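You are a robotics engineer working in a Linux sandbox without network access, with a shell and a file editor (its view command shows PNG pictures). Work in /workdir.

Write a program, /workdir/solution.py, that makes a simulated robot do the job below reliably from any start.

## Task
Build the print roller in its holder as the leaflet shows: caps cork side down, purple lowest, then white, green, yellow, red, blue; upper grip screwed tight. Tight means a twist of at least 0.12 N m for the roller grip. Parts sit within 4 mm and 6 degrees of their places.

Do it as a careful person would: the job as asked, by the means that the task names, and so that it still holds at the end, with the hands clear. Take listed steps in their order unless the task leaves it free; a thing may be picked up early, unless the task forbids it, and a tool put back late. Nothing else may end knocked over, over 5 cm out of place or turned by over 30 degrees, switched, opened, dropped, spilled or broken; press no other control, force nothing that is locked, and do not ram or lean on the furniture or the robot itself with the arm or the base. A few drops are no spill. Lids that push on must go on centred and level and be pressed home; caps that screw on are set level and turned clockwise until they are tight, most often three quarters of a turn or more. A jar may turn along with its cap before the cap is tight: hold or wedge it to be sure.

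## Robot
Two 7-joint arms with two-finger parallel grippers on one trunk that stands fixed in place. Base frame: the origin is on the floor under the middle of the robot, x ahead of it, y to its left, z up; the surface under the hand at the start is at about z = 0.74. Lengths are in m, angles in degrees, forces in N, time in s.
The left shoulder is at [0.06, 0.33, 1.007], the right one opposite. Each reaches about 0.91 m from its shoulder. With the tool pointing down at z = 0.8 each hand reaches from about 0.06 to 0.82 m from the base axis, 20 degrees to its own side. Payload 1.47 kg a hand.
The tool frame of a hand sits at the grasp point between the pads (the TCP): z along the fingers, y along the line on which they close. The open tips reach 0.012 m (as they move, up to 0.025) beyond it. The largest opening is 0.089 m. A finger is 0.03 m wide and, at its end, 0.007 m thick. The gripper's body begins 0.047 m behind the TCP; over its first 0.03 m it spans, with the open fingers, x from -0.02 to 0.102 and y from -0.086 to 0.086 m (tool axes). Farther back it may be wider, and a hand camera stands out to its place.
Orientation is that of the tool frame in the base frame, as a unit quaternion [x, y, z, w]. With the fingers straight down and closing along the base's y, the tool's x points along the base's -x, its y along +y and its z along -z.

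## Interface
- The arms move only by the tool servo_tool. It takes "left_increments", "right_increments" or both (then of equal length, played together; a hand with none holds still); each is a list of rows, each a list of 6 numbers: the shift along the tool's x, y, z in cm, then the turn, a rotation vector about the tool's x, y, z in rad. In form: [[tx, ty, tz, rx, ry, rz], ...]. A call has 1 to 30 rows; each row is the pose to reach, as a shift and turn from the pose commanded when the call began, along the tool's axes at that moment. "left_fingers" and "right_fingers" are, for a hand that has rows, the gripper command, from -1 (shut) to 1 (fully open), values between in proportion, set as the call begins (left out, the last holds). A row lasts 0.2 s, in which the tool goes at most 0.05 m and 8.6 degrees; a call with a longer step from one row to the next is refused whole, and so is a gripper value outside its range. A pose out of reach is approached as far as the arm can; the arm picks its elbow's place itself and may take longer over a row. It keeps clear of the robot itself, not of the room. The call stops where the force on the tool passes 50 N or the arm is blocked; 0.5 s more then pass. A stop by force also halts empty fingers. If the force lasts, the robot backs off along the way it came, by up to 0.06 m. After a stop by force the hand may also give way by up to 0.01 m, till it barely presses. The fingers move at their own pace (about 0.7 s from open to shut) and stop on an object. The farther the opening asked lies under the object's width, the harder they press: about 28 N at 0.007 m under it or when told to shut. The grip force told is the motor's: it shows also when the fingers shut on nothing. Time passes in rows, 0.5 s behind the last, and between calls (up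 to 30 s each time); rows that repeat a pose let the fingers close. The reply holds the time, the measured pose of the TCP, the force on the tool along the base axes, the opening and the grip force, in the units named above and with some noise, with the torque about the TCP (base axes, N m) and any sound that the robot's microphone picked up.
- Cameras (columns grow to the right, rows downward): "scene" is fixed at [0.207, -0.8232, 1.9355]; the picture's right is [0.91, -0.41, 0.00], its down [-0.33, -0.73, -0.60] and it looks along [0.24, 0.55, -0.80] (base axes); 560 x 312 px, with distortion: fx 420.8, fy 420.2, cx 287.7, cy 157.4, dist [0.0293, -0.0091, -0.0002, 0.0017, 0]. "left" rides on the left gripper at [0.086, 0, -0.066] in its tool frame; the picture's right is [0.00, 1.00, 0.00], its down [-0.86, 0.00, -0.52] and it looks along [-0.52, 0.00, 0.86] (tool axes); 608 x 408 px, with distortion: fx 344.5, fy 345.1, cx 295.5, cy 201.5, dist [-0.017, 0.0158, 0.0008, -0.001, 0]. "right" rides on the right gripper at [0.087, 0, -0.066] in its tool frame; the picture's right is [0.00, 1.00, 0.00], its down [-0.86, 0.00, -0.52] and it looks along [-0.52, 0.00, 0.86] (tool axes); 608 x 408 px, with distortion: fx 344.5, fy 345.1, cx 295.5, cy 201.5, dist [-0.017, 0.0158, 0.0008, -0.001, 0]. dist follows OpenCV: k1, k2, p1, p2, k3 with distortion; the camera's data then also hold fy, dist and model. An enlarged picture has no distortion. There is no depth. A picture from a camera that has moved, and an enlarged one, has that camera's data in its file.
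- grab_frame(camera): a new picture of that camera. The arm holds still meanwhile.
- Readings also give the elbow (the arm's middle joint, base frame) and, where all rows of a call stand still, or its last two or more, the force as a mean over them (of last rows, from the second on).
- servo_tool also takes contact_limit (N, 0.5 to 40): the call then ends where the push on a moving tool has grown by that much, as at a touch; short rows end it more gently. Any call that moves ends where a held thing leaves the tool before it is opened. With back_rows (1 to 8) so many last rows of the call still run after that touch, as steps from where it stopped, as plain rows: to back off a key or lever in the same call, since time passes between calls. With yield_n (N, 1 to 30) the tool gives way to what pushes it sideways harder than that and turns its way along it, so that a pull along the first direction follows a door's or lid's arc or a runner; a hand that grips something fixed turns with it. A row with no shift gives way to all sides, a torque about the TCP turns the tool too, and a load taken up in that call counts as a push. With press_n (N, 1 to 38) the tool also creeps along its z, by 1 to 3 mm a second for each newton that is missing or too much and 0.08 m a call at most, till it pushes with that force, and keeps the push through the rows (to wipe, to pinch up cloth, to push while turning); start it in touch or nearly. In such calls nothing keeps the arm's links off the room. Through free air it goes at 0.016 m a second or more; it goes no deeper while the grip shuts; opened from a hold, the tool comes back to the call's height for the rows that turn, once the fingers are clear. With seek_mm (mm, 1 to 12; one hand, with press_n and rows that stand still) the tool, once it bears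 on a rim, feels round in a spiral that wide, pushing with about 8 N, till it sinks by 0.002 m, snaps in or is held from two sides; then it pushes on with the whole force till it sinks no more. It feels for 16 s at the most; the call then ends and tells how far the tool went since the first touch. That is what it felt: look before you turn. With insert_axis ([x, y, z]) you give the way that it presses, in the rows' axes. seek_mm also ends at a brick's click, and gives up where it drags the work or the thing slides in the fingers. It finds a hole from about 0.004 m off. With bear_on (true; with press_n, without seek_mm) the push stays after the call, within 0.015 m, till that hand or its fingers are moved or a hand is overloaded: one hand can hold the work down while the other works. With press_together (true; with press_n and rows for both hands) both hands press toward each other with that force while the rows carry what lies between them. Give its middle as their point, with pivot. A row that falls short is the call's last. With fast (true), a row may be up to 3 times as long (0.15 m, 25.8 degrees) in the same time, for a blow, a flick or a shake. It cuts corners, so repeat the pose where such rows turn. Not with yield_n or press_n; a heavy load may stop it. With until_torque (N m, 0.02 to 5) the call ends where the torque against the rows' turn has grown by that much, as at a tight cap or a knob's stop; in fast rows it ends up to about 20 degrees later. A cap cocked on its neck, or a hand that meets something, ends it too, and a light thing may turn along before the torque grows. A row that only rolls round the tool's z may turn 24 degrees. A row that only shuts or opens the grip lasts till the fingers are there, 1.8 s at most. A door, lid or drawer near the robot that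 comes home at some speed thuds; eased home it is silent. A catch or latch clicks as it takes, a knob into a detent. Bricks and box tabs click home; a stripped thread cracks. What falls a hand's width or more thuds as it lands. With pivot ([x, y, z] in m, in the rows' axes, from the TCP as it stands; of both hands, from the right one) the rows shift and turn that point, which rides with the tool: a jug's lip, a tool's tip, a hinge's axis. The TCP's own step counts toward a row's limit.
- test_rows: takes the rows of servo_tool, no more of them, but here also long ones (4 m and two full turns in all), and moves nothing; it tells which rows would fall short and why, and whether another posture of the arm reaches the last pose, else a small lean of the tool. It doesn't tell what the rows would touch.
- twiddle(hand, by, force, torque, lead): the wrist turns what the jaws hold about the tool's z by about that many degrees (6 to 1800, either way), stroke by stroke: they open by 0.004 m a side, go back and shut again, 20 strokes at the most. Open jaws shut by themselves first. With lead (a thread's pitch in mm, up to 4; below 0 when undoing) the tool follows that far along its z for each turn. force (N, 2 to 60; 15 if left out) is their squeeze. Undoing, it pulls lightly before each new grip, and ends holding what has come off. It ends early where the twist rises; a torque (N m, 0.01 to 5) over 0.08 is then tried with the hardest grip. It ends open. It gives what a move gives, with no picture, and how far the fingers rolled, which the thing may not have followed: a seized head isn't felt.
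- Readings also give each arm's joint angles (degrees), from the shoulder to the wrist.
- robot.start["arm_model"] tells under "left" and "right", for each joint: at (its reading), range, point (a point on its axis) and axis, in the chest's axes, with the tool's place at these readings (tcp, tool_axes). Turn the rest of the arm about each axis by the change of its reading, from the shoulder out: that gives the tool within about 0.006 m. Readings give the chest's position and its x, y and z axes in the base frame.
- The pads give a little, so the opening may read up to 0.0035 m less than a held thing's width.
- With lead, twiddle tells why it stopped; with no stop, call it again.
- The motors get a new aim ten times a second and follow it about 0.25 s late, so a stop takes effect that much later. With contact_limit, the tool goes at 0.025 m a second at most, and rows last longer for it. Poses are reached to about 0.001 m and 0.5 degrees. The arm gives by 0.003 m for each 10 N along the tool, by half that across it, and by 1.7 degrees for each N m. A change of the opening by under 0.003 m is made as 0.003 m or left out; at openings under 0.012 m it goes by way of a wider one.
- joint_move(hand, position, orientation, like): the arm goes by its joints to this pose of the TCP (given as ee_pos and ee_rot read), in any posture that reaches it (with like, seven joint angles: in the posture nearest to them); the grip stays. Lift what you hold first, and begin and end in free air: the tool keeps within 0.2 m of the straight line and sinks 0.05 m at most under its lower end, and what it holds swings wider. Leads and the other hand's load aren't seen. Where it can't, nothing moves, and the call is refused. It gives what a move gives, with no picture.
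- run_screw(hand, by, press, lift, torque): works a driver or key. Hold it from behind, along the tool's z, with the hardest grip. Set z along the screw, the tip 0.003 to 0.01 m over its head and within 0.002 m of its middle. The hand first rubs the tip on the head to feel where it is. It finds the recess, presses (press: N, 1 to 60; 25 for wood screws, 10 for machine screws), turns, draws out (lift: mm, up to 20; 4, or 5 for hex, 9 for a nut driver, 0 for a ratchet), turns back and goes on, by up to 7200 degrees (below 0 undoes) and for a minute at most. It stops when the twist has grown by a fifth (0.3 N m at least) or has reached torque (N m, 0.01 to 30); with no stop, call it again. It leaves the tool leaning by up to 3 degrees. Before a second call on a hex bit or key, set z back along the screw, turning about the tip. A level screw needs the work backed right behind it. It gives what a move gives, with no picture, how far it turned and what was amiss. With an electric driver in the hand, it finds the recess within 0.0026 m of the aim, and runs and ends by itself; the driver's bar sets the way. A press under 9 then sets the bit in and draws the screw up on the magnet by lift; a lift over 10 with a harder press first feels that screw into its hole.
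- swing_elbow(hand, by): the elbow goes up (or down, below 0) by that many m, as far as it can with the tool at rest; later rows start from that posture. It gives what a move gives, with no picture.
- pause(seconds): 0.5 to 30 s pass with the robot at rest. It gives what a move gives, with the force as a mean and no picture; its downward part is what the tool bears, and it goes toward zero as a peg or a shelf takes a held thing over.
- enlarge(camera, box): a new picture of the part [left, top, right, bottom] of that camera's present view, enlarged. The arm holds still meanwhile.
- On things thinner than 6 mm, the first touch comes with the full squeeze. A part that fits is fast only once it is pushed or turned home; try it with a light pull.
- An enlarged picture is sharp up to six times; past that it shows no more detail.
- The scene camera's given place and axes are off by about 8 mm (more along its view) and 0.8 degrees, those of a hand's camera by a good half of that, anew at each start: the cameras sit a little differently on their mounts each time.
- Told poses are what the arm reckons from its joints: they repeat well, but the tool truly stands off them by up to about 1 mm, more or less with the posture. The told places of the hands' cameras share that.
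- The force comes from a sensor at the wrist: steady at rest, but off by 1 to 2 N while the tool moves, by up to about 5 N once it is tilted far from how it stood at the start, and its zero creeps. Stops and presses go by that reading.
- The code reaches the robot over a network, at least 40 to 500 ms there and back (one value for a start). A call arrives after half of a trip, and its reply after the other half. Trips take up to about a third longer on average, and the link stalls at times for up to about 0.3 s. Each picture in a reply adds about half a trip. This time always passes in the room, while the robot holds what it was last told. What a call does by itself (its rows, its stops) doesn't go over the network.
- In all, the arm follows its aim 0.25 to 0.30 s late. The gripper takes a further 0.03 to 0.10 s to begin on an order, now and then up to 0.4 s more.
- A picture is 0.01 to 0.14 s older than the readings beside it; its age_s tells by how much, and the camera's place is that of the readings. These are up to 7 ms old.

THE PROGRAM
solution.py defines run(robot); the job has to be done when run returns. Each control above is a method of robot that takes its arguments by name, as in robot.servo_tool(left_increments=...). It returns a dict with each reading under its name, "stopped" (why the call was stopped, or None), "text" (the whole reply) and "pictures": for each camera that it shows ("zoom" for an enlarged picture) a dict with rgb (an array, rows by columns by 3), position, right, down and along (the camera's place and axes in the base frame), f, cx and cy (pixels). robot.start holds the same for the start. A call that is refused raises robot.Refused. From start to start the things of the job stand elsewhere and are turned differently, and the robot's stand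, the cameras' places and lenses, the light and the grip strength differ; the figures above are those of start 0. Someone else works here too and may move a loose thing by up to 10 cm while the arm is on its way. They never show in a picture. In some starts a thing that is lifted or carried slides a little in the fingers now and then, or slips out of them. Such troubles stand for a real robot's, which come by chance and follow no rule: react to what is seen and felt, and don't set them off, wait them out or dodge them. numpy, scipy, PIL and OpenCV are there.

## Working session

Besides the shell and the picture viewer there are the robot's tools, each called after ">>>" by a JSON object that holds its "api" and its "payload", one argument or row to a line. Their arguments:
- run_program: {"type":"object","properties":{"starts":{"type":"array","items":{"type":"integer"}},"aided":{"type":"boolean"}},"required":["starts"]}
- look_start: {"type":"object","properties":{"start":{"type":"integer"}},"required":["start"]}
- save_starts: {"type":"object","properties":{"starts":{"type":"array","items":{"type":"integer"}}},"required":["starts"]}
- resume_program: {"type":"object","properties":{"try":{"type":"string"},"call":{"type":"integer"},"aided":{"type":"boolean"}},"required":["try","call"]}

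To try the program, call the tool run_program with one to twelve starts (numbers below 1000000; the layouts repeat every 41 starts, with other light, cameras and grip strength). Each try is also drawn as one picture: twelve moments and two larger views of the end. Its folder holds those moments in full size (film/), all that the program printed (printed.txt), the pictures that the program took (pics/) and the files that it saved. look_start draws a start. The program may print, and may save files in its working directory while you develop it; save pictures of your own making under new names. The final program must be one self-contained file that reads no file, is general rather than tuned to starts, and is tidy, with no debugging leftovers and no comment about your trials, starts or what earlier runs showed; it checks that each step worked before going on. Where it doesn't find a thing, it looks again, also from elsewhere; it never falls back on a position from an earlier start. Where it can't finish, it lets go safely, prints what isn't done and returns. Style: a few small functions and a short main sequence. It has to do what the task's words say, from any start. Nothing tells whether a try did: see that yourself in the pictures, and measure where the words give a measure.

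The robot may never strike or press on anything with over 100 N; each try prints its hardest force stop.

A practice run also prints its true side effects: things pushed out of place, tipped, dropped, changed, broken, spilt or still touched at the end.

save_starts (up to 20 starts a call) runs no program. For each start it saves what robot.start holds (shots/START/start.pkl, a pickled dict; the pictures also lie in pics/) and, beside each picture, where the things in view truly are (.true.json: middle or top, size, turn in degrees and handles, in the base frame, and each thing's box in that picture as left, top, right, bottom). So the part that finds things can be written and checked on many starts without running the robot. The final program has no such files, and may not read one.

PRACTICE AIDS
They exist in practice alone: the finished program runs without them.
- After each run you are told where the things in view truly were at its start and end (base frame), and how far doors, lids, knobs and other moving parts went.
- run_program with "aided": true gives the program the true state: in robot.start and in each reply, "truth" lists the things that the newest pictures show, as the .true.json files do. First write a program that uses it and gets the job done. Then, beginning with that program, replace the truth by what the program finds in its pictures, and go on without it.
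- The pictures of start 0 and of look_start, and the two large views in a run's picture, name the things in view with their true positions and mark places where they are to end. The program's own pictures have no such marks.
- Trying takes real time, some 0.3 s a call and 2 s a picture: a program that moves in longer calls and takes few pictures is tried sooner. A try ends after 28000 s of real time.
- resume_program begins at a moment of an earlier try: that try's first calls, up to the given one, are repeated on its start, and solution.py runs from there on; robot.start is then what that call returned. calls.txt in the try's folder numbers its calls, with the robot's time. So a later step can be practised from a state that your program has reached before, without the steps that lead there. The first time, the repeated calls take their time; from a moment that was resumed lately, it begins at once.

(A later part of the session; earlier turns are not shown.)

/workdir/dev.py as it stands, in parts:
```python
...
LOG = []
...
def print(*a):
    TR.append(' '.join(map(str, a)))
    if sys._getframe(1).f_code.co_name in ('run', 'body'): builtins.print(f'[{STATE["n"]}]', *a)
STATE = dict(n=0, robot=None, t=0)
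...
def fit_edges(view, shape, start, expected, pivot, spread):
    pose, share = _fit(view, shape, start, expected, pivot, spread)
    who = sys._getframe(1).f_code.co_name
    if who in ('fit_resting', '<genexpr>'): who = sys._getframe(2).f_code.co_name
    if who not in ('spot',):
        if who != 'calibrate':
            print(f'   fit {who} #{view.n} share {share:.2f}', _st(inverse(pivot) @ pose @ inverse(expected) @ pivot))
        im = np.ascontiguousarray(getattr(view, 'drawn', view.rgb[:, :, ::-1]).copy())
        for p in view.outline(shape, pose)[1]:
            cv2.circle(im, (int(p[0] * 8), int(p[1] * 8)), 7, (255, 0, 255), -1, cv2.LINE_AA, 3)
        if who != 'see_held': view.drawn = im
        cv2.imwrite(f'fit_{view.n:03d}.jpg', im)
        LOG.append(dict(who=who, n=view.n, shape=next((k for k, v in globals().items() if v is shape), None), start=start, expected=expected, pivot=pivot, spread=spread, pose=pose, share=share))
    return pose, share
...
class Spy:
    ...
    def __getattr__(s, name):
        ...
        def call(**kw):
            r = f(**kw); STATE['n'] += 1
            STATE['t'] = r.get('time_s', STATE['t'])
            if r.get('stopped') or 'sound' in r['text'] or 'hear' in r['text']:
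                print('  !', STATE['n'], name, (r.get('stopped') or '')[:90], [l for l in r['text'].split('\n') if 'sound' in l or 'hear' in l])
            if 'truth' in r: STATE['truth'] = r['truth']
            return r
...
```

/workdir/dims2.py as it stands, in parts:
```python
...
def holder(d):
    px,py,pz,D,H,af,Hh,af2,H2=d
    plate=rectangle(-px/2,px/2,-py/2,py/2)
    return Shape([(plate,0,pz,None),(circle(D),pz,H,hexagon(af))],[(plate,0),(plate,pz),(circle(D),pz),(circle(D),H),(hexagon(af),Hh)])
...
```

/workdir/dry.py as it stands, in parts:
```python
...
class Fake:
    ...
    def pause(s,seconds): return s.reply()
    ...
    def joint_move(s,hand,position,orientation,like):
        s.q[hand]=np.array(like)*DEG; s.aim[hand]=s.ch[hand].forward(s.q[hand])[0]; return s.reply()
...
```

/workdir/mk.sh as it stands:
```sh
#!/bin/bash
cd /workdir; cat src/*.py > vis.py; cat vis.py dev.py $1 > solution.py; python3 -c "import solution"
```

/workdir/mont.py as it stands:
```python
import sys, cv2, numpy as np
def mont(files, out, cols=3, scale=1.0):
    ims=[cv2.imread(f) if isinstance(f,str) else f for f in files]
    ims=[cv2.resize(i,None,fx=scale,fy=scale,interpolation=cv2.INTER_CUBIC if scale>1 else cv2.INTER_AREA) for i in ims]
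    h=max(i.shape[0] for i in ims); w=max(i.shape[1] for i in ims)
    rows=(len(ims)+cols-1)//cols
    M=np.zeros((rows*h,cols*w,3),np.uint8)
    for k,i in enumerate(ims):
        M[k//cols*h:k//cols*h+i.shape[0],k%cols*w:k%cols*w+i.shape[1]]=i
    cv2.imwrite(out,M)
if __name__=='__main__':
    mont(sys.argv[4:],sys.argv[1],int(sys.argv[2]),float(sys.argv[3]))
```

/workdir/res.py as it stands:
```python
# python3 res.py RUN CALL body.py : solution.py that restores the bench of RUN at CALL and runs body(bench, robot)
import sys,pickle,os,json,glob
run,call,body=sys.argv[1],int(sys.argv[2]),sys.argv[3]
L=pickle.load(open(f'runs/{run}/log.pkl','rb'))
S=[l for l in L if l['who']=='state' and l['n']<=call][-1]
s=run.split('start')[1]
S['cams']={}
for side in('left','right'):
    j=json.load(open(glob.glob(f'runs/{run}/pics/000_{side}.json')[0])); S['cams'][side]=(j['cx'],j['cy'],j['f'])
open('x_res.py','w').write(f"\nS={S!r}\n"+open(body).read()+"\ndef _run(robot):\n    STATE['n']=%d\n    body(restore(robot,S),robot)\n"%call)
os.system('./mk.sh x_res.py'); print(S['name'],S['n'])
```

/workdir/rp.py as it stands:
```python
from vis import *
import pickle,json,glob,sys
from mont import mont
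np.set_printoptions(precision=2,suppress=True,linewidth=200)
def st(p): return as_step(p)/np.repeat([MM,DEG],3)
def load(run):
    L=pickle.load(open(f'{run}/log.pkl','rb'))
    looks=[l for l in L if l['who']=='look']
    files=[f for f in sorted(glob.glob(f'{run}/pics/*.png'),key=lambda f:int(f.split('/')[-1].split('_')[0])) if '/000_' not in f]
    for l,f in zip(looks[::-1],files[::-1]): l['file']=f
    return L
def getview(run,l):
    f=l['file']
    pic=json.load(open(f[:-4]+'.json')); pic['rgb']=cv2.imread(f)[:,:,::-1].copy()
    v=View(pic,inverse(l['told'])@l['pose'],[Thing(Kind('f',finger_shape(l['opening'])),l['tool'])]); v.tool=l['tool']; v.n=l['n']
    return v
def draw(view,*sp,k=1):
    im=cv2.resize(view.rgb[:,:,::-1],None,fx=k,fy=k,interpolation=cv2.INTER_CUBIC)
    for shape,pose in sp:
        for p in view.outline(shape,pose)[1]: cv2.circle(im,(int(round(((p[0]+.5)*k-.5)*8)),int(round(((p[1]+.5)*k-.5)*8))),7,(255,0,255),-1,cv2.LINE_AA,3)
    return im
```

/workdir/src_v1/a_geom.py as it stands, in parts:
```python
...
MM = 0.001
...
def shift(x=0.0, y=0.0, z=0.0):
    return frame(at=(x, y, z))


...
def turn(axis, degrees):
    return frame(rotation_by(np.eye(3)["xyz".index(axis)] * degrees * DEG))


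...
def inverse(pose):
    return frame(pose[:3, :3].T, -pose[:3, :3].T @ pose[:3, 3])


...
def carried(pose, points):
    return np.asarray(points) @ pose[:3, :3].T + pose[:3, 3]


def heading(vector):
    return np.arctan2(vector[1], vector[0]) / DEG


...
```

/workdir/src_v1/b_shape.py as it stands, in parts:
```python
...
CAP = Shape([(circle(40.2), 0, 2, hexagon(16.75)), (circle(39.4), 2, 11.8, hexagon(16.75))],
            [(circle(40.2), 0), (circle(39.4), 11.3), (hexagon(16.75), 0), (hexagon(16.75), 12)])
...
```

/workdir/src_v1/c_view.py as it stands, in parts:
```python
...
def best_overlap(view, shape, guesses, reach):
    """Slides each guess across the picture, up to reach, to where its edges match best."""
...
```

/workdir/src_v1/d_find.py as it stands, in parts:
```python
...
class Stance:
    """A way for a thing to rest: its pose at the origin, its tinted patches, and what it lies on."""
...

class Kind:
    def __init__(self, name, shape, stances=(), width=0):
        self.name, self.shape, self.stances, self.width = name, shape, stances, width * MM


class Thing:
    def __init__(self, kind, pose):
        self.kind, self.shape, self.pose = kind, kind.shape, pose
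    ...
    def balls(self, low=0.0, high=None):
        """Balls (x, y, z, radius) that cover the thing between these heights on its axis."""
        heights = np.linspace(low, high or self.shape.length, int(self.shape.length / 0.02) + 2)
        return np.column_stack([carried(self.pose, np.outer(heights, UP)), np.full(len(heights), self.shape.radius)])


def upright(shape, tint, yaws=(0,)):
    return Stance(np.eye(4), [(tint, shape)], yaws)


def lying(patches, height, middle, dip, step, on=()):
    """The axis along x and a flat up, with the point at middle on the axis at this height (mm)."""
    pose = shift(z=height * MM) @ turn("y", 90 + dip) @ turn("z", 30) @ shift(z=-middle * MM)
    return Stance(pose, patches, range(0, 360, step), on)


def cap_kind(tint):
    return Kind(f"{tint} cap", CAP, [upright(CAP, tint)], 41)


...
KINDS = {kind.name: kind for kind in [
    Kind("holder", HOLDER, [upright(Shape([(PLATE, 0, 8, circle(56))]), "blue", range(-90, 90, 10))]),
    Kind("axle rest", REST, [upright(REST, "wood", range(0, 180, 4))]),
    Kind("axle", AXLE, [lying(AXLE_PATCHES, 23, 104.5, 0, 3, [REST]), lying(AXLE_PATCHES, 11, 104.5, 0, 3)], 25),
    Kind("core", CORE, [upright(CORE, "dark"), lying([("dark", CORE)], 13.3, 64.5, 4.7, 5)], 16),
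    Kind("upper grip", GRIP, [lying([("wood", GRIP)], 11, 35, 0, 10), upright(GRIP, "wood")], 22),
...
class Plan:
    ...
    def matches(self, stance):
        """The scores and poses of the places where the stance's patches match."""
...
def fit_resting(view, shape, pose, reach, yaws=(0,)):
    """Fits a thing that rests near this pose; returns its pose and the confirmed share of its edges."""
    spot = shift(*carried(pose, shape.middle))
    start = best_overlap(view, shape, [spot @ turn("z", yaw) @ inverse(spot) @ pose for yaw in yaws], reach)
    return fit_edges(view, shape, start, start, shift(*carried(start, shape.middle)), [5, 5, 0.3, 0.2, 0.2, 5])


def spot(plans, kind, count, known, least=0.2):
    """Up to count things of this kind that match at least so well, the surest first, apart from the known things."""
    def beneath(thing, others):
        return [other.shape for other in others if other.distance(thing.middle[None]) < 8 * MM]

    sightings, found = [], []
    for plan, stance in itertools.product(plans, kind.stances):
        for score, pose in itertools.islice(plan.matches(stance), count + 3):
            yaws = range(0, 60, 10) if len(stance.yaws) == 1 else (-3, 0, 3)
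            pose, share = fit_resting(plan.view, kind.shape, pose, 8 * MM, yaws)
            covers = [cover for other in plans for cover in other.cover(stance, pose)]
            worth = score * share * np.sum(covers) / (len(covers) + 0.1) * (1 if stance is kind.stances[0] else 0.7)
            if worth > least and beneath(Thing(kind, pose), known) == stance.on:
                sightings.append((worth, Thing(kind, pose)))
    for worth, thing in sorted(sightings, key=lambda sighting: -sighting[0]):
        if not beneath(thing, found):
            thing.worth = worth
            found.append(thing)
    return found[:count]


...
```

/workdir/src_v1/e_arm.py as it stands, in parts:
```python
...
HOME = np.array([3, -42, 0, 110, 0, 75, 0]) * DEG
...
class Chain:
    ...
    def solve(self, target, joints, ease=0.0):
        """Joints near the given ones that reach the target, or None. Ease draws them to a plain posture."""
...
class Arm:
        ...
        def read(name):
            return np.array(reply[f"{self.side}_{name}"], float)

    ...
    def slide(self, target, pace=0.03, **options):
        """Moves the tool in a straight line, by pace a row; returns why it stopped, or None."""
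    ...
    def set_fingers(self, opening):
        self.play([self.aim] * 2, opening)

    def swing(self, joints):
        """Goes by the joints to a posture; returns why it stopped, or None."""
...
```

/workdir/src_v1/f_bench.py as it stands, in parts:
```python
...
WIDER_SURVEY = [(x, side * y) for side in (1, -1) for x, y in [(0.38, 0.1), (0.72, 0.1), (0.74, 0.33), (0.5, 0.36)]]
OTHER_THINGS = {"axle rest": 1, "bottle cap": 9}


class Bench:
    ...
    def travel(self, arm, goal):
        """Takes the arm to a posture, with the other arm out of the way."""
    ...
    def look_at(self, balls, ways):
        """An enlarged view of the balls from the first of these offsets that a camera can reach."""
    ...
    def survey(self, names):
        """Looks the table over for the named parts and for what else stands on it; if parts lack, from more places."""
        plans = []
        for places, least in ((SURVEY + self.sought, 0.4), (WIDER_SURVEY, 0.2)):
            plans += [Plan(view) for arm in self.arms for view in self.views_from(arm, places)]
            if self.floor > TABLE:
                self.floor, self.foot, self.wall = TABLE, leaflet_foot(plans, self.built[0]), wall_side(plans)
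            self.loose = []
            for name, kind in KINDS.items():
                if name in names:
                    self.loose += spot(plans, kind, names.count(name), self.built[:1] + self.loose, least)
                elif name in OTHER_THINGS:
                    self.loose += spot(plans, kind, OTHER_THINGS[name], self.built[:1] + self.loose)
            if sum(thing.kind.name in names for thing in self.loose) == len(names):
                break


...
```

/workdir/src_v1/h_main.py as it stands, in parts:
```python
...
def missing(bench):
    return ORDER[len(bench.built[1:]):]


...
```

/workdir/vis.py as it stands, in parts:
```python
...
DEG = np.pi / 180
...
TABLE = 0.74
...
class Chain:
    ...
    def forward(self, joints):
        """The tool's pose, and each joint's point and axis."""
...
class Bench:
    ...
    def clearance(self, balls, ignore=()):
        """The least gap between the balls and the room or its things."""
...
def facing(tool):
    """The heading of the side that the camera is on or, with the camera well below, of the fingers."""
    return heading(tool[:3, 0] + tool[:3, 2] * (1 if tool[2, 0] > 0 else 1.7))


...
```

```bash
cd /workdir && python3 - <<'EOF'
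import re
def sub(path, old, new):
    s = open(path).read()
    assert s.count(old) == 1, (path, old[:50], s.count(old))
    open(path, 'w').write(s.replace(old, new))

sub('src/d_find.py', '''class Kind:
    def __init__(self, name, shape, stances=(), width=0):
        self.name, self.shape, self.stances, self.width = name, shape, stances, width * MM
''', '''class Kind:
    """A kind of thing, with its width between the fingers (mm) and the stances that only a fall brings about."""

    def __init__(self, name, shape, stances=(), width=0, upsets=()):
        self.name, self.shape, self.width = name, shape, width * MM
        self.stances, self.upsets = list(stances), list(upsets)
''')
sub('src/d_find.py', '''    return Kind(f"{tint} cap", CAP, [upright(CAP, tint)], 41)
''', '''    overturned = Stance(shift(z=CAP.length) @ turn("x", 180), [("wood", CAP)])
    return Kind(f"{tint} cap", CAP, [upright(CAP, tint)], 41, [lying([(tint, CAP)], 20, 6, 0, 10), overturned])
''')
sub('src/d_find.py', '''    spot = shift(*carried(pose, shape.middle))
    start = best_overlap(view, shape, [spot @ turn("z", yaw) @ inverse(spot) @ pose for yaw in yaws], reach)
    return fit_edges(view, shape, start, start, shift(*carried(start, shape.middle)), [5, 5, 0.3, 0.2, 0.2, 5])
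''', '''    middle = shift(*carried(pose, shape.middle))
    start = best_overlap(view, shape, [middle @ turn("z", yaw) @ inverse(middle) @ pose for yaw in yaws], reach)
    expected = shift(z=pose[2, 3] - start[2, 3]) @ start
    return fit_edges(view, shape, start, expected, shift(*carried(start, shape.middle)), [5, 5, 0.3, 0.2, 0.2, 5])


def fit_fallen(view, shape, pose):
    """Fits a thing near this pose that may lean or lie raised; returns its pose and the confirmed share."""
    middle, fits = shift(*carried(pose, shape.middle)), []
    for rise, azimuth, tilt in itertools.product((2, 10), range(0, 360, 60), [min(14, 1.2 / shape.length)]):
        moved = shift(z=rise * MM) @ middle @ turn("z", azimuth) @ turn("y", tilt) @ turn("z", -azimuth) @ inverse(middle)
        fitted = best_overlap(view, shape, [moved @ pose @ turn("z", roll) for roll in range(0, 60, 10)], 15 * MM)
        for _ in range(3):
            fitted, share = fit_edges(view, shape, fitted, fitted, shift(*carried(fitted, shape.middle)), [5] * 6)
        fits.append((fitted, share))
    return max(fits, key=lambda fit: fit[1])
''')
sub('src/d_find.py', '''def spot(plans, kind, count, known, least=0.2):
    """Up to count things of this kind that match at least so well, the surest first, apart from the known things."""
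''', '''def spot(plans, kind, count, known, least=0.2, fallen=False):
    """Up to count things of this kind that match at least so well, the surest first, apart from the known things.

    A fallen one may also be upset, or lie on a thing of another shape."""
''')
sub('src/d_find.py', '''    for plan, stance in itertools.product(plans, kind.stances):
        for score, pose in itertools.islice(plan.matches(stance), count + 3):
''', '''    for plan, stance in itertools.product(plans if count > 0 else [], kind.stances + kind.upsets * fallen):
        for score, pose in itertools.islice(plan.matches(stance), 12 if fallen else count + 3):
''')
sub('src/d_find.py', '''            if worth > least and beneath(Thing(kind, pose), known) == stance.on:
''', '''            under = beneath(Thing(kind, pose), known)
            if worth > least and (kind.shape not in under if fallen else under == stance.on):
''')
sub('src/f_bench.py', '''OTHER_THINGS = {"axle rest": 1, "bottle cap": 9}
''', '')
sub('src/f_bench.py', '''            self.loose = []
            for name, kind in KINDS.items():
                if name in names:
                    self.loose += spot(plans, kind, names.count(name), self.built[:1] + self.loose, least)
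                elif name in OTHER_THINGS:
                    self.loose += spot(plans, kind, OTHER_THINGS[name], self.built[:1] + self.loose)
            if sum(thing.kind.name in names for thing in self.loose) == len(names):
                break
''', '''            things = self.built[:1] + spot(plans, KINDS["axle rest"], 1, self.built[:1])
            for fallen, (name, kind) in itertools.product((False, True), KINDS.items()):
                lacking = names.count(name) - sum(thing.kind is kind for thing in things)
                things += spot(plans, kind, lacking, things, least if fallen else 0.4, fallen)
            self.loose = things[1:] + spot(plans, KINDS["bottle cap"], 9, things)
            if sum(thing.kind.name in names for thing in things) == len(names):
                break

    def examine(self, thing):
        """Looks closely at a part that has strayed, from the side away from the holder."""
        away = heading(thing.middle - self.built[0].middle)
        ways = [carried(turn("z", away + aside), [0.11, 0, 0.18]) for aside in sorted(range(-180, 180, 45), key=abs)]
        view = self.look_at(thing.balls() + [0, 0, 0, 20 * MM], ways)
        view.screens += self.built[1:]
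        resting, share = fit_resting(view, thing.shape, thing.pose, 15 * MM, range(-30, 30, 3))
        fallen, fallen_share = fit_fallen(view, thing.shape, thing.pose)
        thing.pose = fallen if fallen_share > share + 0.07 else resting
''')
EOF
cat > b_exam.py <<'EOF'
def body(bench, robot):
    robot.grab_frame(camera='scene'); T = STATE['truth']
    bench.survey(missing(bench))
    nm = lambda n: {'violet print cap': 'purple cap', 'roller grip': 'upper grip'}.get(n, n.replace('print ', '').replace('roller ', ''))
    print('lacking', len(missing(bench)) - sum(t.kind.name in missing(bench) for t in bench.loose))
    for t in bench.loose:
        if t.kind.name in missing(bench):
            tr = min((x for x in T if nm(x['name']) == t.kind.name), key=lambda x: np.linalg.norm(t.middle - x['centre']), default=None)
            before, pose0 = t.middle, t.pose
            try: bench.examine(t)
            except Trouble as e: print(e); continue
            LOG.append(dict(who='exam', n=STATE['n'], name=t.kind.name, pose0=pose0, truth=tr))
            if tr: print(t.kind.name, f'{t.worth:.2f}', 'z', tr['centre'][2], tr.get('tilt'), (before - tr['centre']) * 1000, (t.middle - tr['centre']) * 1000, round(np.degrees(np.arccos(t.pose[2, 2]))))
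EOF
sed -i "s/if who not in ('spot',):/if who not in ('spot', 'fit_fallen'):/" dev.py
python3 res.py 032_start26 247 b_exam.py; tail -3 runs/032_start26/calls.txt | cut -c1-150
```

```text
purple cap 234
245 519.0 s joint_move
246 521.8 s pause
247 522.1 s grab_frame
```

>>> {"api": "resume_program", "payload": {
  "try": "032_start26",
  "call": 247,
  "aided": true
}}

```text
start 26: the program ran to its end; ended at 699 s after 68 calls; force stops 1, the hardest at 53 N; side effects: none; picture: runs/033_start26/film.png
truly, at the start (base frame, m): roller axle middle [0.627, 0.235, 0.763], turned -162.0 degrees; roller core middle [0.642, -0.386, 0.804], turned 28.0 degrees; violet print cap middle [0.706, -0.215, 0.746], turned -175.0 degrees; cork ring middle [0.551, -0.066, 0.744], turned 163.0 degrees; white print cap middle [0.389, 0.269, 0.746], turned 72.0 degrees; cork ring middle [0.749, 0.404, 0.744], turned -45.0 degrees; green print cap middle [0.55, -0.14, 0.746], turned 158.0 degrees; cork ring middle [0.622, -0.153, 0.744], turned -157.0 degrees; yellow print cap middle [0.68, 0.047, 0.746], turned 45.0 degrees; cork ring middle [0.749, 0.02, 0.744], turned 133.0 degrees; red print cap middle [0.832, 0.43, 0.746], turned 87.0 degrees; cork ring middle [0.492, 0.101, 0.744], turned 118.0 degrees; blue print cap middle [0.595, -0.309, 0.746], turned 38.0 degrees; end disc middle [0.738, 0.147, 0.744], turned 127.0 degrees; roller grip middle [0.658, -0.046, 0.751], turned 20.0 degrees; axle rest middle [0.608, 0.229, 0.749], turned -72.0 degrees
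truly, at the end (base frame, m): roller axle middle [0.589, 0.055, 0.853], turned -30.0 degrees; roller core middle [0.589, 0.055, 0.882], turned 150.0 degrees; violet print cap middle [0.646, 0.01, 0.75], turned -27.0 degrees; cork ring middle [0.585, -0.001, 0.757], turned 100.0 degrees; white print cap middle [0.49, 0.267, 0.746], turned 117.0 degrees; cork ring middle [0.745, 0.375, 0.744], turned -47.0 degrees; green print cap middle [0.551, -0.107, 0.746], turned 152.0 degrees; cork ring middle [0.586, -0.021, 0.744], turned -109.0 degrees; yellow print cap middle [0.666, 0.067, 0.746], turned 64.0 degrees; cork ring middle [0.608, 0.01, 0.752], turned 147.0 degrees; red print cap middle [0.829, 0.415, 0.746], turned 89.0 degrees; cork ring middle [0.567, 0.099, 0.752], turned 123.0 degrees; blue print cap middle [0.631, -0.237, 0.746], turned 51.0 degrees; end disc middle [0.727, 0.153, 0.744], turned 127.0 degrees; roller grip middle [0.66, -0.052, 0.751], turned 28.0 degrees; roller leaflet middle [0.891, 0.059, 0.873], turned -89.0 degrees
[279] lacking 0
[281] upper grip 0.89 z 0.751 90 [-0.7  2.1  0. ] [-0.3  2.4  0.6] 90
[284] white cap 0.88 z 0.746 0 [ 0.5 -1.4 -0.1] [-1.   0.5 -0.1] 0
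[288] green cap 0.87 z 0.746 0 [-0.6 -2.2 -0.1] [-0.2  3.4 -1.9] 1
[290] yellow cap 0.76 z 0.746 0 [ 1.1 -0.7 -0.1] [-0.7  2.8 -0. ] 2
[293] red cap 0.83 z 0.746 0 [ 0.8 -1.  -0.1] [ 0.6 -2.9 -2.2] 0
[296] blue cap 0.87 z 0.746 0 [-0.2  0.8 -0.1] [-0.1  3.8 -2.2] 1
[299] cork ring 0.96 z 0.744 0 [-0.2 -0.9 -0. ] [ 0.  -1.9  0.4] 0
[303] cork ring 0.55 z 0.744 0 [ 0.5  2.4 -0. ] [-1.3 18.5 13.1] 19
[307] end disc 0.80 z 0.744 0 [ 0.7 -2.  -0. ] [ 0.3 -1.8  0. ] 0
[309] purple cap 0.30 z 0.75 167 [ 98.7 362.2  -4.1] [102.5 371.2   2.4] 166
[311] cork ring 0.52 z 0.752 0 [ 0.5 -6.1 -8. ] [-0.5 -1.   0.9] 0
[313] the left arm was stopped on its way: stopped (left hand): the force on the tool passed its limit at 53 N (the readings are from after the stop); the commanded pose is now the measured one
[315] cork ring 0.25 z 0.744 0 [ 55.4 -42.8   0. ] [ 57.6 -43.1   3.6] 13
```

```bash
cd /workdir && tail -12 runs/033_start26/calls.txt | cut -c1-200; grep -E "calibrate" runs/032_start26/trace.txt | cut -c1-250; ls runs/033_start26/pics | tail -8; ls runs/033_start26; tail -22 runs/033_start26/trace.txt | cut -c1-200
```

```text
304 675.4 s joint_move
305 677.5 s joint_move
306 679.6 s joint_move
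307 679.9 s enlarge
308 683.7 s joint_move
309 684.0 s enlarge
310 688.8 s joint_move
311 689.0 s enlarge
312 693.7 s joint_move
313 695.6 s joint_move
314 698.4 s joint_move
315 698.7 s enlarge
calibrate [6-22] t=42 cpu=2.0 (array([ 4.7,  2.8, -2.1, -0.2,  0.4,  0.4]), array([ 0.8, -0.6,  0.2, -0.1,  0. ,  0.1]), array([588.6,  53.5, 739.5,   0. ,   0. ,  -0.1]))
calibrate [22-37] t=70 cpu=1.9 (array([-2.6,  2.1, 12.3, -0.2, -0.1, -0.1]), array([ 0.5, -0.5, -0.9, -0.1, -0. ,  0.1]), array([587.9,  56.6, 740. ,   0. ,   0. ,   0. ]))
351_zoom.json
351_zoom.png
353_zoom.json
353_zoom.png
355_zoom.json
355_zoom.png
360_zoom.json
360_zoom.png
calls.txt
film
film.png
fit_281.jpg
fit_284.jpg
fit_288.jpg
fit_290.jpg
fit_293.jpg
fit_296.jpg
fit_299.jpg
fit_303.jpg
fit_307.jpg
fit_309.jpg
fit_311.jpg
fit_315.jpg
log.pkl
pics
printed.txt
solution.py
trace.txt
   fit examine #288 share 0.75 [ 0.3  0.4 -0.   0.  -0.   1.8]
green cap 0.87 z 0.746 0 [-0.6 -2.2 -0.1] [-0.2  3.4 -1.9] 1
   fit examine #290 share 0.71 [-0.5  0.   0.  -0.   0.   1.1]
yellow cap 0.76 z 0.746 0 [ 1.1 -0.7 -0.1] [-0.7  2.8 -0. ] 2
   fit examine #293 share 0.70 [ 0.1 -0.3 -0.  -0.  -0.   1.5]
red cap 0.83 z 0.746 0 [ 0.8 -1.  -0.1] [ 0.6 -2.9 -2.2] 0
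   fit examine #296 share 0.75 [-0.2  0.2 -0.1 -0.   0.   1.1]
blue cap 0.87 z 0.746 0 [-0.2  0.8 -0.1] [-0.1  3.8 -2.2] 1
   fit examine #299 share 1.00 [ 0.2  0.5  0.4 -0.1  0.1 -0.1]
cork ring 0.96 z 0.744 0 [-0.2 -0.9 -0. ] [ 0.  -1.9  0.4] 0
   fit examine #303 share 0.87 [ 0.1 -0.5  0.1  0.   0.   0.3]
cork ring 0.55 z 0.744 0 [ 0.5  2.4 -0. ] [-1.3 18.5 13.1] 19
   fit examine #307 share 0.99 [ 0.2  0.   0.  -0.   0.   0.7]
end disc 0.80 z 0.744 0 [ 0.7 -2.  -0. ] [ 0.3 -1.8  0. ] 0
   fit examine #309 share 0.36 [-0.2  0.3  0.  -0.   0.  -0.2]
purple cap 0.30 z 0.75 167 [ 98.7 362.2  -4.1] [102.5 371.2   2.4] 166
   fit examine #311 share 0.47 [ 0.2  0.5 -0.   0.  -0.  -0.1]
cork ring 0.52 z 0.752 0 [ 0.5 -6.1 -8. ] [-0.5 -1.   0.9] 0
  ! 313 joint_move stopped (left hand): the force on the tool passed its limit at 53 N (the readings are from []
the left arm was stopped on its way: stopped (left hand): the force on the tool passed its limit at 53 N (the readings are from after the stop); the commanded pose is now the measured one
   fit examine #315 share 0.18 [-0.1  1.3  0.   0.  -0.  -0.1]
cork ring 0.25 z 0.744 0 [ 55.4 -42.8   0. ] [ 57.6 -43.1   3.6] 13
```

View /workdir/runs/033_start26/film.png

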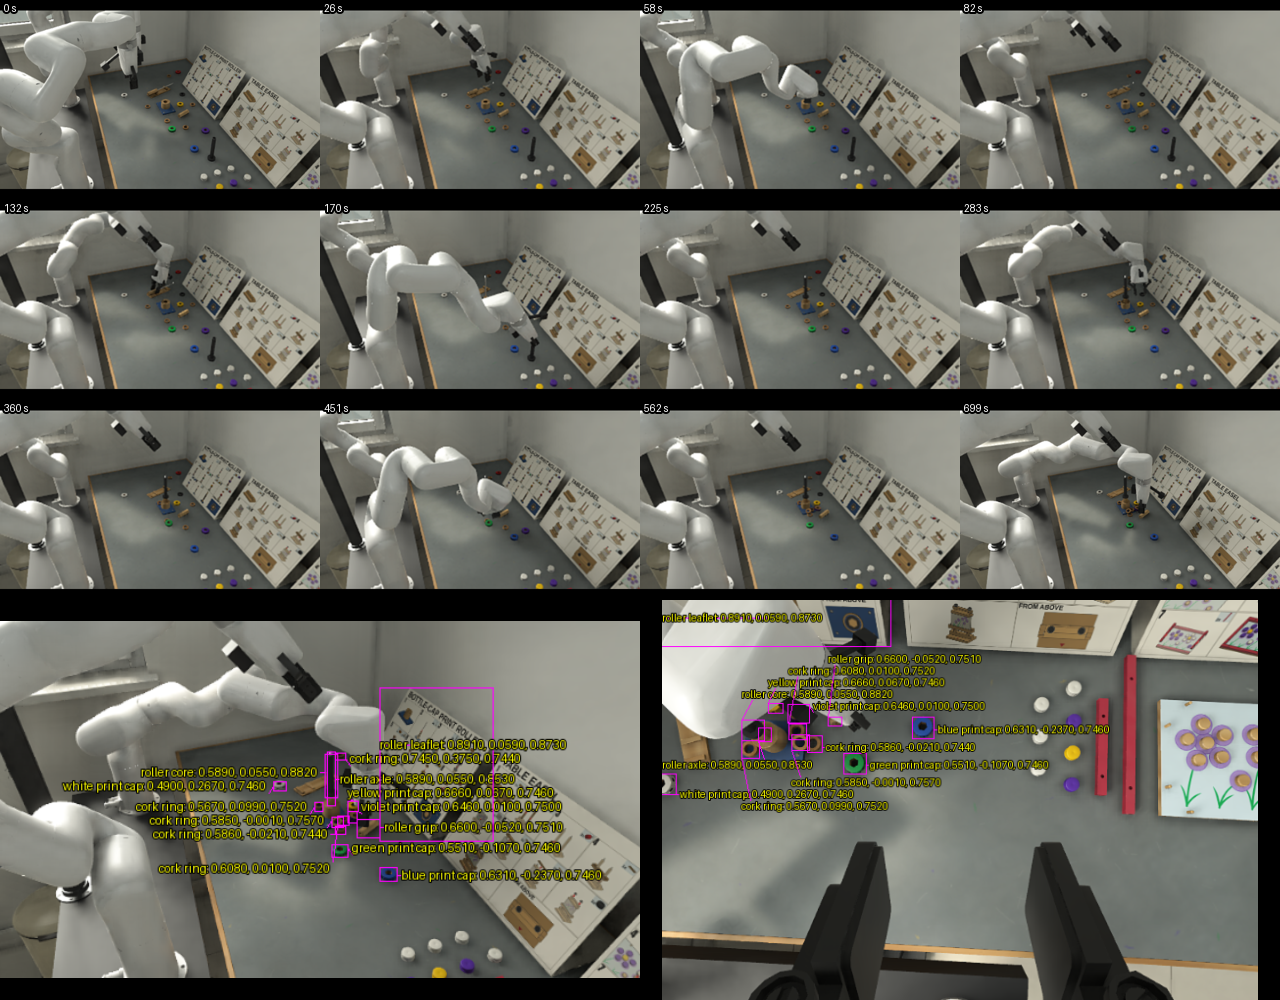

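```bash
cd /workdir && python3 - <<'EOF'
s=open('dev.py').read()
s=s.replace("""            STATE['t'] = r.get('time_s', STATE['t'])
""","""            STATE['t'] = r.get('time_s', STATE['t'])
            LOG.append(dict(who='call', n=STATE['n'], name=name, kw=kw, reply={k: v for k, v in r.items() if k not in ('pictures', 'truth', 'text')}))
""")
open('dev.py','w').write(s)
EOF
python3 res.py 032_start26 247 b_exam.py; python3 mont.py v/m.png 4 0.55 runs/033_start26/fit_{284,288,290,293,296,303,309,311}.jpg
```

```text
purple cap 234
```

>>> {"api": "resume_program", "payload": {
  "try": "032_start26",
  "call": 247,
  "aided": true
}}

```text
start 26: the program ran to its end; ended at 706 s after 72 calls; force stops 0; side effects: none; picture: runs/034_start26/film.png
truly, at the start (base frame, m): roller axle middle [0.627, 0.235, 0.763], turned -162.0 degrees; roller core middle [0.642, -0.386, 0.804], turned 28.0 degrees; violet print cap middle [0.706, -0.215, 0.746], turned -175.0 degrees; cork ring middle [0.551, -0.066, 0.744], turned 163.0 degrees; white print cap middle [0.389, 0.269, 0.746], turned 72.0 degrees; cork ring middle [0.749, 0.404, 0.744], turned -45.0 degrees; green print cap middle [0.55, -0.14, 0.746], turned 158.0 degrees; cork ring middle [0.622, -0.153, 0.744], turned -157.0 degrees; yellow print cap middle [0.68, 0.047, 0.746], turned 45.0 degrees; cork ring middle [0.749, 0.02, 0.744], turned 133.0 degrees; red print cap middle [0.832, 0.43, 0.746], turned 87.0 degrees; cork ring middle [0.492, 0.101, 0.744], turned 118.0 degrees; blue print cap middle [0.595, -0.309, 0.746], turned 38.0 degrees; end disc middle [0.738, 0.147, 0.744], turned 127.0 degrees; roller grip middle [0.658, -0.046, 0.751], turned 20.0 degrees;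 axle rest middle [0.608, 0.229, 0.749], turned -72.0 degrees
truly, at the end (base frame, m): roller axle middle [0.589, 0.055, 0.853], turned -30.0 degrees; roller core middle [0.589, 0.054, 0.882], turned 91.0 degrees; violet print cap middle [0.646, 0.01, 0.75], turned -27.0 degrees; cork ring middle [0.585, -0.001, 0.757], turned 100.0 degrees; white print cap middle [0.49, 0.267, 0.746], turned 117.0 degrees; cork ring middle [0.745, 0.375, 0.744], turned -47.0 degrees; green print cap middle [0.551, -0.107, 0.746], turned 152.0 degrees; cork ring middle [0.586, -0.021, 0.744], turned -109.0 degrees; yellow print cap middle [0.666, 0.067, 0.746], turned 64.0 degrees; cork ring middle [0.608, 0.01, 0.752], turned 147.0 degrees; red print cap middle [0.829, 0.415, 0.746], turned 89.0 degrees; cork ring middle [0.567, 0.099, 0.752], turned 123.0 degrees; blue print cap middle [0.631, -0.237, 0.746], turned 51.0 degrees; end disc middle [0.727, 0.153, 0.744], turned 127.0 degrees; roller grip middle [0.66, -0.052, 0.751], turned 28.0 degrees; roller leaflet middle [0.891, 0.059, 0.873], turned -89.0 degrees
[279] lacking 0
[281] upper grip 0.90 z 0.751 90 [-0.7  2.9  0. ] [-0.3  2.5  0.8] 90
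[284] white cap 0.87 z 0.746 0 [ 0.5 -1.3 -0.1] [-1.3  0.6 -0.1] 0
[288] green cap 0.85 z 0.746 0 [-1.9  1.6 -0.1] [-0.3  2.6 -1.6] 1
[290] yellow cap 0.73 z 0.746 0 [-0.2 -1.3 -0.1] [-0.6  2.6  0.1] 2
[293] red cap 0.83 z 0.746 0 [ 0.6 -1.  -0.1] [ 0.2 -1.4 -0.1] 2
[296] blue cap 0.85 z 0.746 0 [-0.2  1.  -0.1] [ 0.1  2.6 -0.1] 2
[299] cork ring 0.97 z 0.744 0 [-0.1 -0.9 -0. ] [-0.2 -1.6  0.4] 0
[303] cork ring 0.54 z 0.744 0 [-0.5  2.9 -0. ] [-1.4 18.8 13.2] 19
[307] end disc 0.79 z 0.744 0 [ 0.7 -2.  -0. ] [ 0.3 -1.9 -0. ] 0
[309] purple cap 0.31 z 0.75 167 [ 98.7 362.2  -4.1] [100.6 366.4  -8. ] 165
[313] cork ring 0.53 z 0.752 0 [ 0.2 -6.2 -8. ] [-0.5 -0.9  0.8] 0
[317] cork ring 0.42 z 0.752 0 [-0.3 -1.6 -8. ] [-0.1 -1.7  0.5] 0
[319] cork ring 0.24 z 0.752 0 [ 65.6 -49.   -8. ] [ 72.9 -49.   -8. ] 0
```

View /workdir/v/m.png

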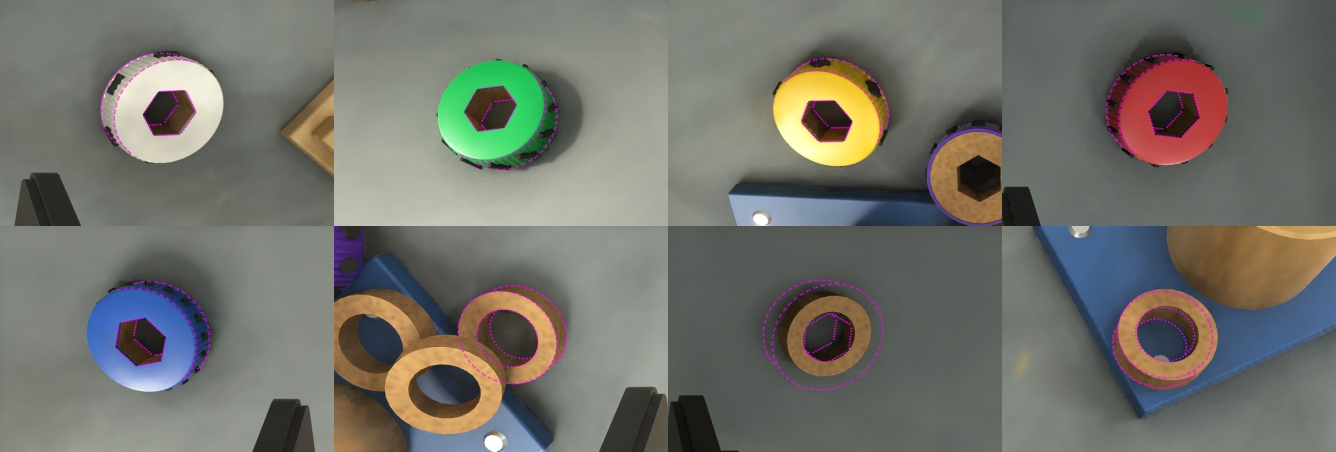

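```bash
cd /workdir && cat > t18.py <<'EOF'
from rp import *
import vis
for run in ('runs/033_start26','runs/034_start26'):
    L=load(run)
    print(run)
    for l in L:
        if l['n']>=309:
            if l['who']=='look': print(l['n'],'look',l['side'],l['tool'][:3,3],'az',facing(l['tool']),'lean',np.degrees(np.arccos(-l['tool'][2,2])),l['opening'])
            if l['who']=='call' and l['name']=='joint_move': print(l['n'],l['kw']['hand'],np.round(l['kw']['position'],3),np.round(l['kw']['like']),np.round(l['reply'][l['kw']['hand']+'_joint angles']))
            if l['who']=='exam': print('   exam',l['name'],l['pose0'][:3,3])
EOF
python3 t18.py
```

```text
runs/033_start26
309 look left [0.73 0.47 0.84] az 3.2761022618214377 lean 15.083298100006747 0.0451
   exam purple cap [0.74 0.37 0.75]
311 look left [0.5  0.2  0.82] az -24.793908529399584 lean 44.83350403529113 0.0451
   exam cork ring [0.57 0.09 0.74]
315 look left [ 0.62 -0.12  0.86] az -34.12003997568876 lean 0.08875317767572886 0.0407
   exam cork ring [ 0.64 -0.06  0.74]
runs/034_start26
309 look left [0.73 0.47 0.84] az 3.3883857327672002 lean 14.800135797627297 0.0451
   exam purple cap [0.74 0.37 0.75]
310 left [0.73 0.47 0.86] [-10.  37.  -3.  87.   6.  41. -12.] [-10.  37.  -3.  87.   6.  41. -12.]
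311 left [0.5  0.2  0.86] [  0.   6.   7. 160. -24. -31.   8.] [ -0.   6.   7. 160. -24. -31.   8.]
312 left [0.5  0.2  0.82] [  4.  17.   5. 159. -16. -40.  -0.] [  3.  16.   6. 159. -17. -40.  -0.]
313 look left [0.5  0.2  0.82] az -25.252867894737143 lean 44.78663376608715 0.0451
   exam cork ring [0.57 0.09 0.74]
314 left [0.5  0.2  0.93] [  6.  -7.  -8. 151. -74. -19.  52.] [  2.  -7.  -4. 150. -74. -19.  53.]
315 left [ 0.58 -0.05  0.93] [32. 36.  6. 72. -4. 72.  8.] [33. 36.  5. 73. -3. 71.  8.]
316 left [ 0.58 -0.05  0.86] [32. 40.  6. 79. -4. 62.  8.] [33. 40.  5. 79. -4. 62.  8.]
317 look left [ 0.58 -0.05  0.86] az -30.387419609404528 lean 0.25381120448186906 0.0451
   exam cork ring [0.61 0.01 0.74]
318 left [ 0.61 -0.12  0.84] [36. 45.  5. 78. -8. 42. 13.] [36. 45.  4. 78. -7. 43. 12.]
319 look left [ 0.61 -0.12  0.84] az -31.07017803104625 lean 15.109703876357802 0.0451
   exam cork ring [ 0.67 -0.04  0.74]
```

```bash
cd /workdir && cat > t18.py <<'EOF'
from rp import *
import vis, dry, types
L=load('runs/034_start26'); S=[l for l in load('runs/032_start26') if l['who']=='state'][-1]
r=dry.Fake(26); b=Bench(r); b.floor=TABLE; b.foot=np.array(S['foot']); b.wall=S['wall']; b.built=[Thing(KINDS[n],np.array(p)) for n,p in S['built']]
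arm=b.arms[0]; arm.opening=0.045
C={l['n']:l for l in L if l['who']=='call'}
q=lambda n:np.array(C[n]['reply']['left_joint angles'])*DEG
lk=lambda n:np.array(C[n]['kw']['like'])*DEG
for nm,a,c in (('plan',lk(314),lk(315)),('real',q(314),q(315))):
    print(nm)
    for s in np.linspace(0,1,21):
        j=a+s*(c-a); B=arm.balls(j); g=[b.clearance(B[k:k+1]) for k in range(len(B))]; k=int(np.argmin(g))
        print(f' {s:.2f}',arm.chain.forward(j)[0][:3,3]*1000,round(min(g)*1000),k,B[k]*1000)
EOF
python3 t18.py | head -23; grep -A3 "^31[2-4]" runs/033_start26/calls.txt | head; grep "joint_move" runs/034_start26/calls.txt | tail -6
```

```text
plan
 0.00 [504. 196. 930.] 123 14 [511. 163. 924.   5.]
 0.05 [531. 200. 934.] 113 14 [539. 168. 927.   5.]
 0.10 [556. 202. 939.] 108 14 [565. 171. 930.   5.]
 0.15 [579. 203. 944.] 107 18 [568. 175. 940.   9.]
 0.20 [599. 202. 948.] 101 19 [575. 173. 957.  13.]
 0.25 [618. 199. 952.] 97 19 [594. 170. 960.  13.]
 0.30 [633. 194. 955.] 93 19 [611. 164. 963.  13.]
 0.35 [646. 188. 958.] 69 20 [590. 138. 994.  18.]
 0.40 [657. 179. 959.] 62 20 [603. 128. 996.  18.]
 0.45 [665. 168. 960.] 55 20 [613. 116. 997.  18.]
 0.50 [670. 156. 959.] 49 20 [620. 102. 998.  18.]
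 0.55 [673. 142. 958.] 43 20 [625.  87. 998.  18.]
 0.60 [673. 126. 955.] 38 20 [627.  71. 998.  18.]
 0.65 [670. 108. 952.] 36 20 [626.  53. 997.  18.]
 0.70 [665.  89. 948.] 32 19 [647.  56. 959.  13.]
 0.75 [657.  68. 944.] 32 9 [634.  46. 949.   5.]
 0.80 [646.  46. 940.] 33 43 [ 586.   54. 1010.   21.]
 0.85 [632.  23. 937.] 28 27 [630.  50. 953.   5.]
 0.90 [616.  -1. 934.] 26 27 [616.  27. 950.   5.]
 0.95 [598. -25. 931.] 33 37 [612.   3. 954.  13.]
 1.00 [577. -49. 930.] 54 38 [603.  -5. 996.  18.]
real
312 693.7 s joint_move
313 695.6 s joint_move
314 698.4 s joint_move
315 698.7 s enlarge
311 690.7 s joint_move
312 692.0 s joint_move
314 696.9 s joint_move
315 699.9 s joint_move
316 701.2 s joint_move
318 705.2 s joint_move
```

```bash
cd /workdir && cat > b_path.py <<'EOF'
def body(bench, robot):
    arm = bench.arms[0]
    bench.travel(bench.arms[1], HOME)
    A = np.array([6, -7, -8, 151, -74, -19, 52]) * DEG; B = np.array([32, 36, 6, 72, -4, 72, 8]) * DEG
    arm.set_fingers(0.045)
    for dx, dz in ((0, 0), (-0.01, 0), (-0.02, 0), (-0.03, 0), (-0.05, 0), (-0.07, -0.01)):
        a, b = [arm.chain.solve(shift(dx, 0, dz) @ arm.chain.forward(q)[0], q) for q in (A, B)]
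        bench.travel(arm, a); a = arm.joints
        gap = min(bench.clearance(arm.balls(q)) for q in np.linspace(a, b, 100))
        t0 = STATE['t']; stopped = arm.swing(b)
        share = (arm.joints - a) / (b - a)
        print(dx, f'gap {gap * 1000:.0f}', bool(stopped), f'{STATE["t"] - t0:.1f} s', np.round(share * 100), np.round((b - a) / DEG), arm.pose[:3, 3] * 1000)
        arm.slide(shift(z=0.1) @ arm.pose); arm.set_fingers(0.045)
EOF
python3 res.py 032_start26 247 b_path.py
```

```text
purple cap 234
```

>>> {"api": "resume_program", "payload": {
  "try": "032_start26",
  "call": 247,
  "aided": true
}}

```text
start 26: the program ran to its end; ended at 583 s after 26 calls; force stops 2, the hardest at 62 N; side effects: none; picture: runs/035_start26/film.png
truly, at the start (base frame, m): roller axle middle [0.627, 0.235, 0.763], turned -162.0 degrees; roller core middle [0.642, -0.386, 0.804], turned 28.0 degrees; violet print cap middle [0.706, -0.215, 0.746], turned -175.0 degrees; cork ring middle [0.551, -0.066, 0.744], turned 163.0 degrees; white print cap middle [0.389, 0.269, 0.746], turned 72.0 degrees; cork ring middle [0.749, 0.404, 0.744], turned -45.0 degrees; green print cap middle [0.55, -0.14, 0.746], turned 158.0 degrees; cork ring middle [0.622, -0.153, 0.744], turned -157.0 degrees; yellow print cap middle [0.68, 0.047, 0.746], turned 45.0 degrees; cork ring middle [0.749, 0.02, 0.744], turned 133.0 degrees; red print cap middle [0.832, 0.43, 0.746], turned 87.0 degrees; cork ring middle [0.492, 0.101, 0.744], turned 118.0 degrees; blue print cap middle [0.595, -0.309, 0.746], turned 38.0 degrees; end disc middle [0.738, 0.147, 0.744], turned 127.0 degrees; roller grip middle [0.658, -0.046, 0.751], turned 20.0 degrees; axle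 rest middle [0.608, 0.229, 0.749], turned -72.0 degrees
truly, at the end (base frame, m): roller axle middle [0.589, 0.055, 0.853], turned -30.0 degrees; roller core middle [0.589, 0.055, 0.882], turned 101.0 degrees; violet print cap middle [0.646, 0.01, 0.75], turned -27.0 degrees; cork ring middle [0.585, -0.001, 0.757], turned 100.0 degrees; white print cap middle [0.49, 0.267, 0.746], turned 117.0 degrees; cork ring middle [0.745, 0.375, 0.744], turned -47.0 degrees; green print cap middle [0.551, -0.107, 0.746], turned 152.0 degrees; cork ring middle [0.586, -0.021, 0.744], turned -109.0 degrees; yellow print cap middle [0.666, 0.067, 0.746], turned 64.0 degrees; cork ring middle [0.608, 0.01, 0.752], turned 147.0 degrees; red print cap middle [0.829, 0.415, 0.746], turned 89.0 degrees; cork ring middle [0.567, 0.099, 0.752], turned 123.0 degrees; blue print cap middle [0.631, -0.237, 0.746], turned 51.0 degrees; end disc middle [0.727, 0.153, 0.744], turned 127.0 degrees; roller grip middle [0.66, -0.052, 0.751], turned 28.0 degrees; axle rest middle [0.608, 0.229, 0.749], turned -72.0 degrees
[251] 0 gap 25 False 3.2 s [ 97. 100. 107.  99.  99. 100.  99.] [ 25.  43.  15. -79.  69.  90. -44.] [579.  -45.6 935.6]
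[255] -0.01 gap 17 True 2.3 s [54. 61. 87. 53. 72. 61. 63.] [ 25.  43.  15. -79.  67.  90. -40.] [610.8 110.4 902.2]
[259] -0.02 gap 8 False 3.1 s [100. 100. 101. 100. 100. 100.  99.] [ 23.  43.  18. -77.  68.  87. -40.] [559.  -46.7 935.6]
[263] -0.03 gap 0 False 2.8 s [ 98. 100. 105. 100. 100. 100. 100.] [ 26.  43.  15. -76.  70.  87. -42.] [548.7 -45.9 935.9]
[267] -0.05 gap -11 True 2.7 s [83. 86. 91. 92. 88. 94. 84.] [ 24.  44.  18. -74.  71.  83. -40.] [573.5  22.7 964.5]
[271] -0.07 gap -8 False 2.7 s [ 99. 100. 102. 100. 100. 100. 100.] [ 24.  45.  18. -76.  56.  81. -25.] [508.9 -46.  926.1]
```

```bash
cd /workdir && cat > x_path.py <<'EOF'

def body(robot):
    bench = Bench(robot); arm = bench.arms[0]
    for a in bench.arms: a.swing(HOME)
    A = np.array([6, -7, -8, 151, -74, -19, 52]) * DEG; B = np.array([32, 36, 6, 72, -4, 72, 8]) * DEG
    arm.set_fingers(0.045)
    a, b = [arm.chain.solve(shift(-0.01, 0, 0) @ arm.chain.forward(q)[0], q) for q in (A, B)]
    for k in range(14):
        t0 = STATE['t']; st = arm.swing(b if k % 2 else a)
        print(f'{t0:.1f} {STATE["t"]:.1f}', st, np.round(arm.joints / DEG))
    print(robot.pause(seconds=0.5)['text'][:50]); print(arm.robot.joint_move(hand='left', position=[0.5, 0.2, 1.0], orientation=[0, 1, 0, 0])['text'][:400])
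_run = body
EOF
./mk.sh x_path.py
```

```text
(no output)
```

>>> {"api": "run_program", "payload": {
  "starts": [26],
  "aided": true
}}

```text
start 26: the program ran to its end; ended at 57 s after 19 calls; force stops 0; side effects: none; picture: runs/036_start26/film.png
truly, at the start (base frame, m): roller axle middle [0.627, 0.235, 0.763], turned -162.0 degrees; roller core middle [0.642, -0.386, 0.804], turned 28.0 degrees; violet print cap middle [0.706, -0.215, 0.746], turned -175.0 degrees; cork ring middle [0.551, -0.066, 0.744], turned 163.0 degrees; white print cap middle [0.389, 0.269, 0.746], turned 72.0 degrees; cork ring middle [0.749, 0.404, 0.744], turned -45.0 degrees; green print cap middle [0.55, -0.14, 0.746], turned 158.0 degrees; cork ring middle [0.622, -0.153, 0.744], turned -157.0 degrees; yellow print cap middle [0.68, 0.047, 0.746], turned 45.0 degrees; cork ring middle [0.749, 0.02, 0.744], turned 133.0 degrees; red print cap middle [0.832, 0.43, 0.746], turned 87.0 degrees; cork ring middle [0.492, 0.101, 0.744], turned 118.0 degrees; blue print cap middle [0.595, -0.309, 0.746], turned 38.0 degrees; end disc middle [0.738, 0.147, 0.744], turned 127.0 degrees; roller grip middle [0.658, -0.046, 0.751], turned 20.0 degrees; axle rest middle [0.608, 0.229, 0.749], turned -72.0 degrees
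truly, at the end (base frame, m): roller axle middle [0.627, 0.235, 0.763], turned -162.0 degrees; roller core middle [0.642, -0.386, 0.804], turned 28.0 degrees; violet print cap middle [0.706, -0.215, 0.746], turned -175.0 degrees; cork ring middle [0.551, -0.066, 0.744], turned 163.0 degrees; white print cap middle [0.389, 0.269, 0.746], turned 72.0 degrees; cork ring middle [0.749, 0.404, 0.744], turned -45.0 degrees; green print cap middle [0.55, -0.14, 0.746], turned 158.0 degrees; cork ring middle [0.622, -0.153, 0.744], turned -157.0 degrees; yellow print cap middle [0.68, 0.047, 0.746], turned 45.0 degrees; cork ring middle [0.749, 0.02, 0.744], turned 133.0 degrees; red print cap middle [0.832, 0.43, 0.746], turned 87.0 degrees; cork ring middle [0.492, 0.101, 0.744], turned 118.0 degrees; blue print cap middle [0.595, -0.309, 0.746], turned 38.0 degrees; end disc middle [0.738, 0.147, 0.744], turned 127.0 degrees; roller grip middle [0.658, -0.046, 0.751], turned 20.0 degrees; axle rest middle [0.608, 0.229, 0.749], turned -72.0 degrees
[4] 9.3 12.4 None [  6.  -9.  -8. 154. -72. -19.  50.]
[5] 12.4 15.4 None [32. 34.  7. 75. -4. 71.  9.]
[6] 15.4 18.4 None [  7.  -9.  -9. 153. -72. -19.  50.]
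[7] 18.4 21.2 None [32. 34.  6. 76. -4. 71.  9.]
[8] 21.2 24.0 None [  6.  -9.  -8. 154. -70. -19.  48.]
[9] 24.0 27.1 None [32. 34.  7. 75. -5. 71.  9.]
[10] 27.1 29.9 None [  6.  -9.  -8. 154. -72. -19.  50.]
[11] 29.9 32.9 None [32. 34.  7. 75. -4. 71.  9.]
[12] 32.9 35.8 None [  6.  -9.  -8. 153. -72. -19.  50.]
[13] 35.8 38.8 None [32. 34.  7. 75. -5. 71.  9.]
[14] 38.8 41.8 None [  7.  -9.  -9. 153. -74. -19.  52.]
[15] 41.8 45.4 None [33. 34.  6. 75. -4. 71.  8.]
[16] 45.4 48.3 None [  8.  -9. -10. 154. -72. -19.  50.]
[17] 48.3 51.2 None [32. 34.  7. 76. -4. 70.  8.]
[18] time_s: 52.5
left_ee_pos: [0.5693, -0.0455, 0.9357
[19] time_s: 56.8
left_ee_pos: [0.5, 0.2001, 1.0006]
left_ee_rot: [-0.002, 1.0, 0.0, 0.002]
left_ft_force: [-0.2, -0.2, 0.0]
left_moment: [0.04, -0.03, -0.01]
left_opening: 0.0449
left_gripper_force: 0.1
left_joint angles: [36.5, -3.6, -19.5, 115.2, -1.3, 68.0, -162.3]
left_elbow: [0.095, 0.326, 1.3031]
right_ee_pos: [0.4001, -0.3117, 1.3088]
right_ee_rot: [0.948, 0.025, 0.317, -0.006]
right_ft_force:
```

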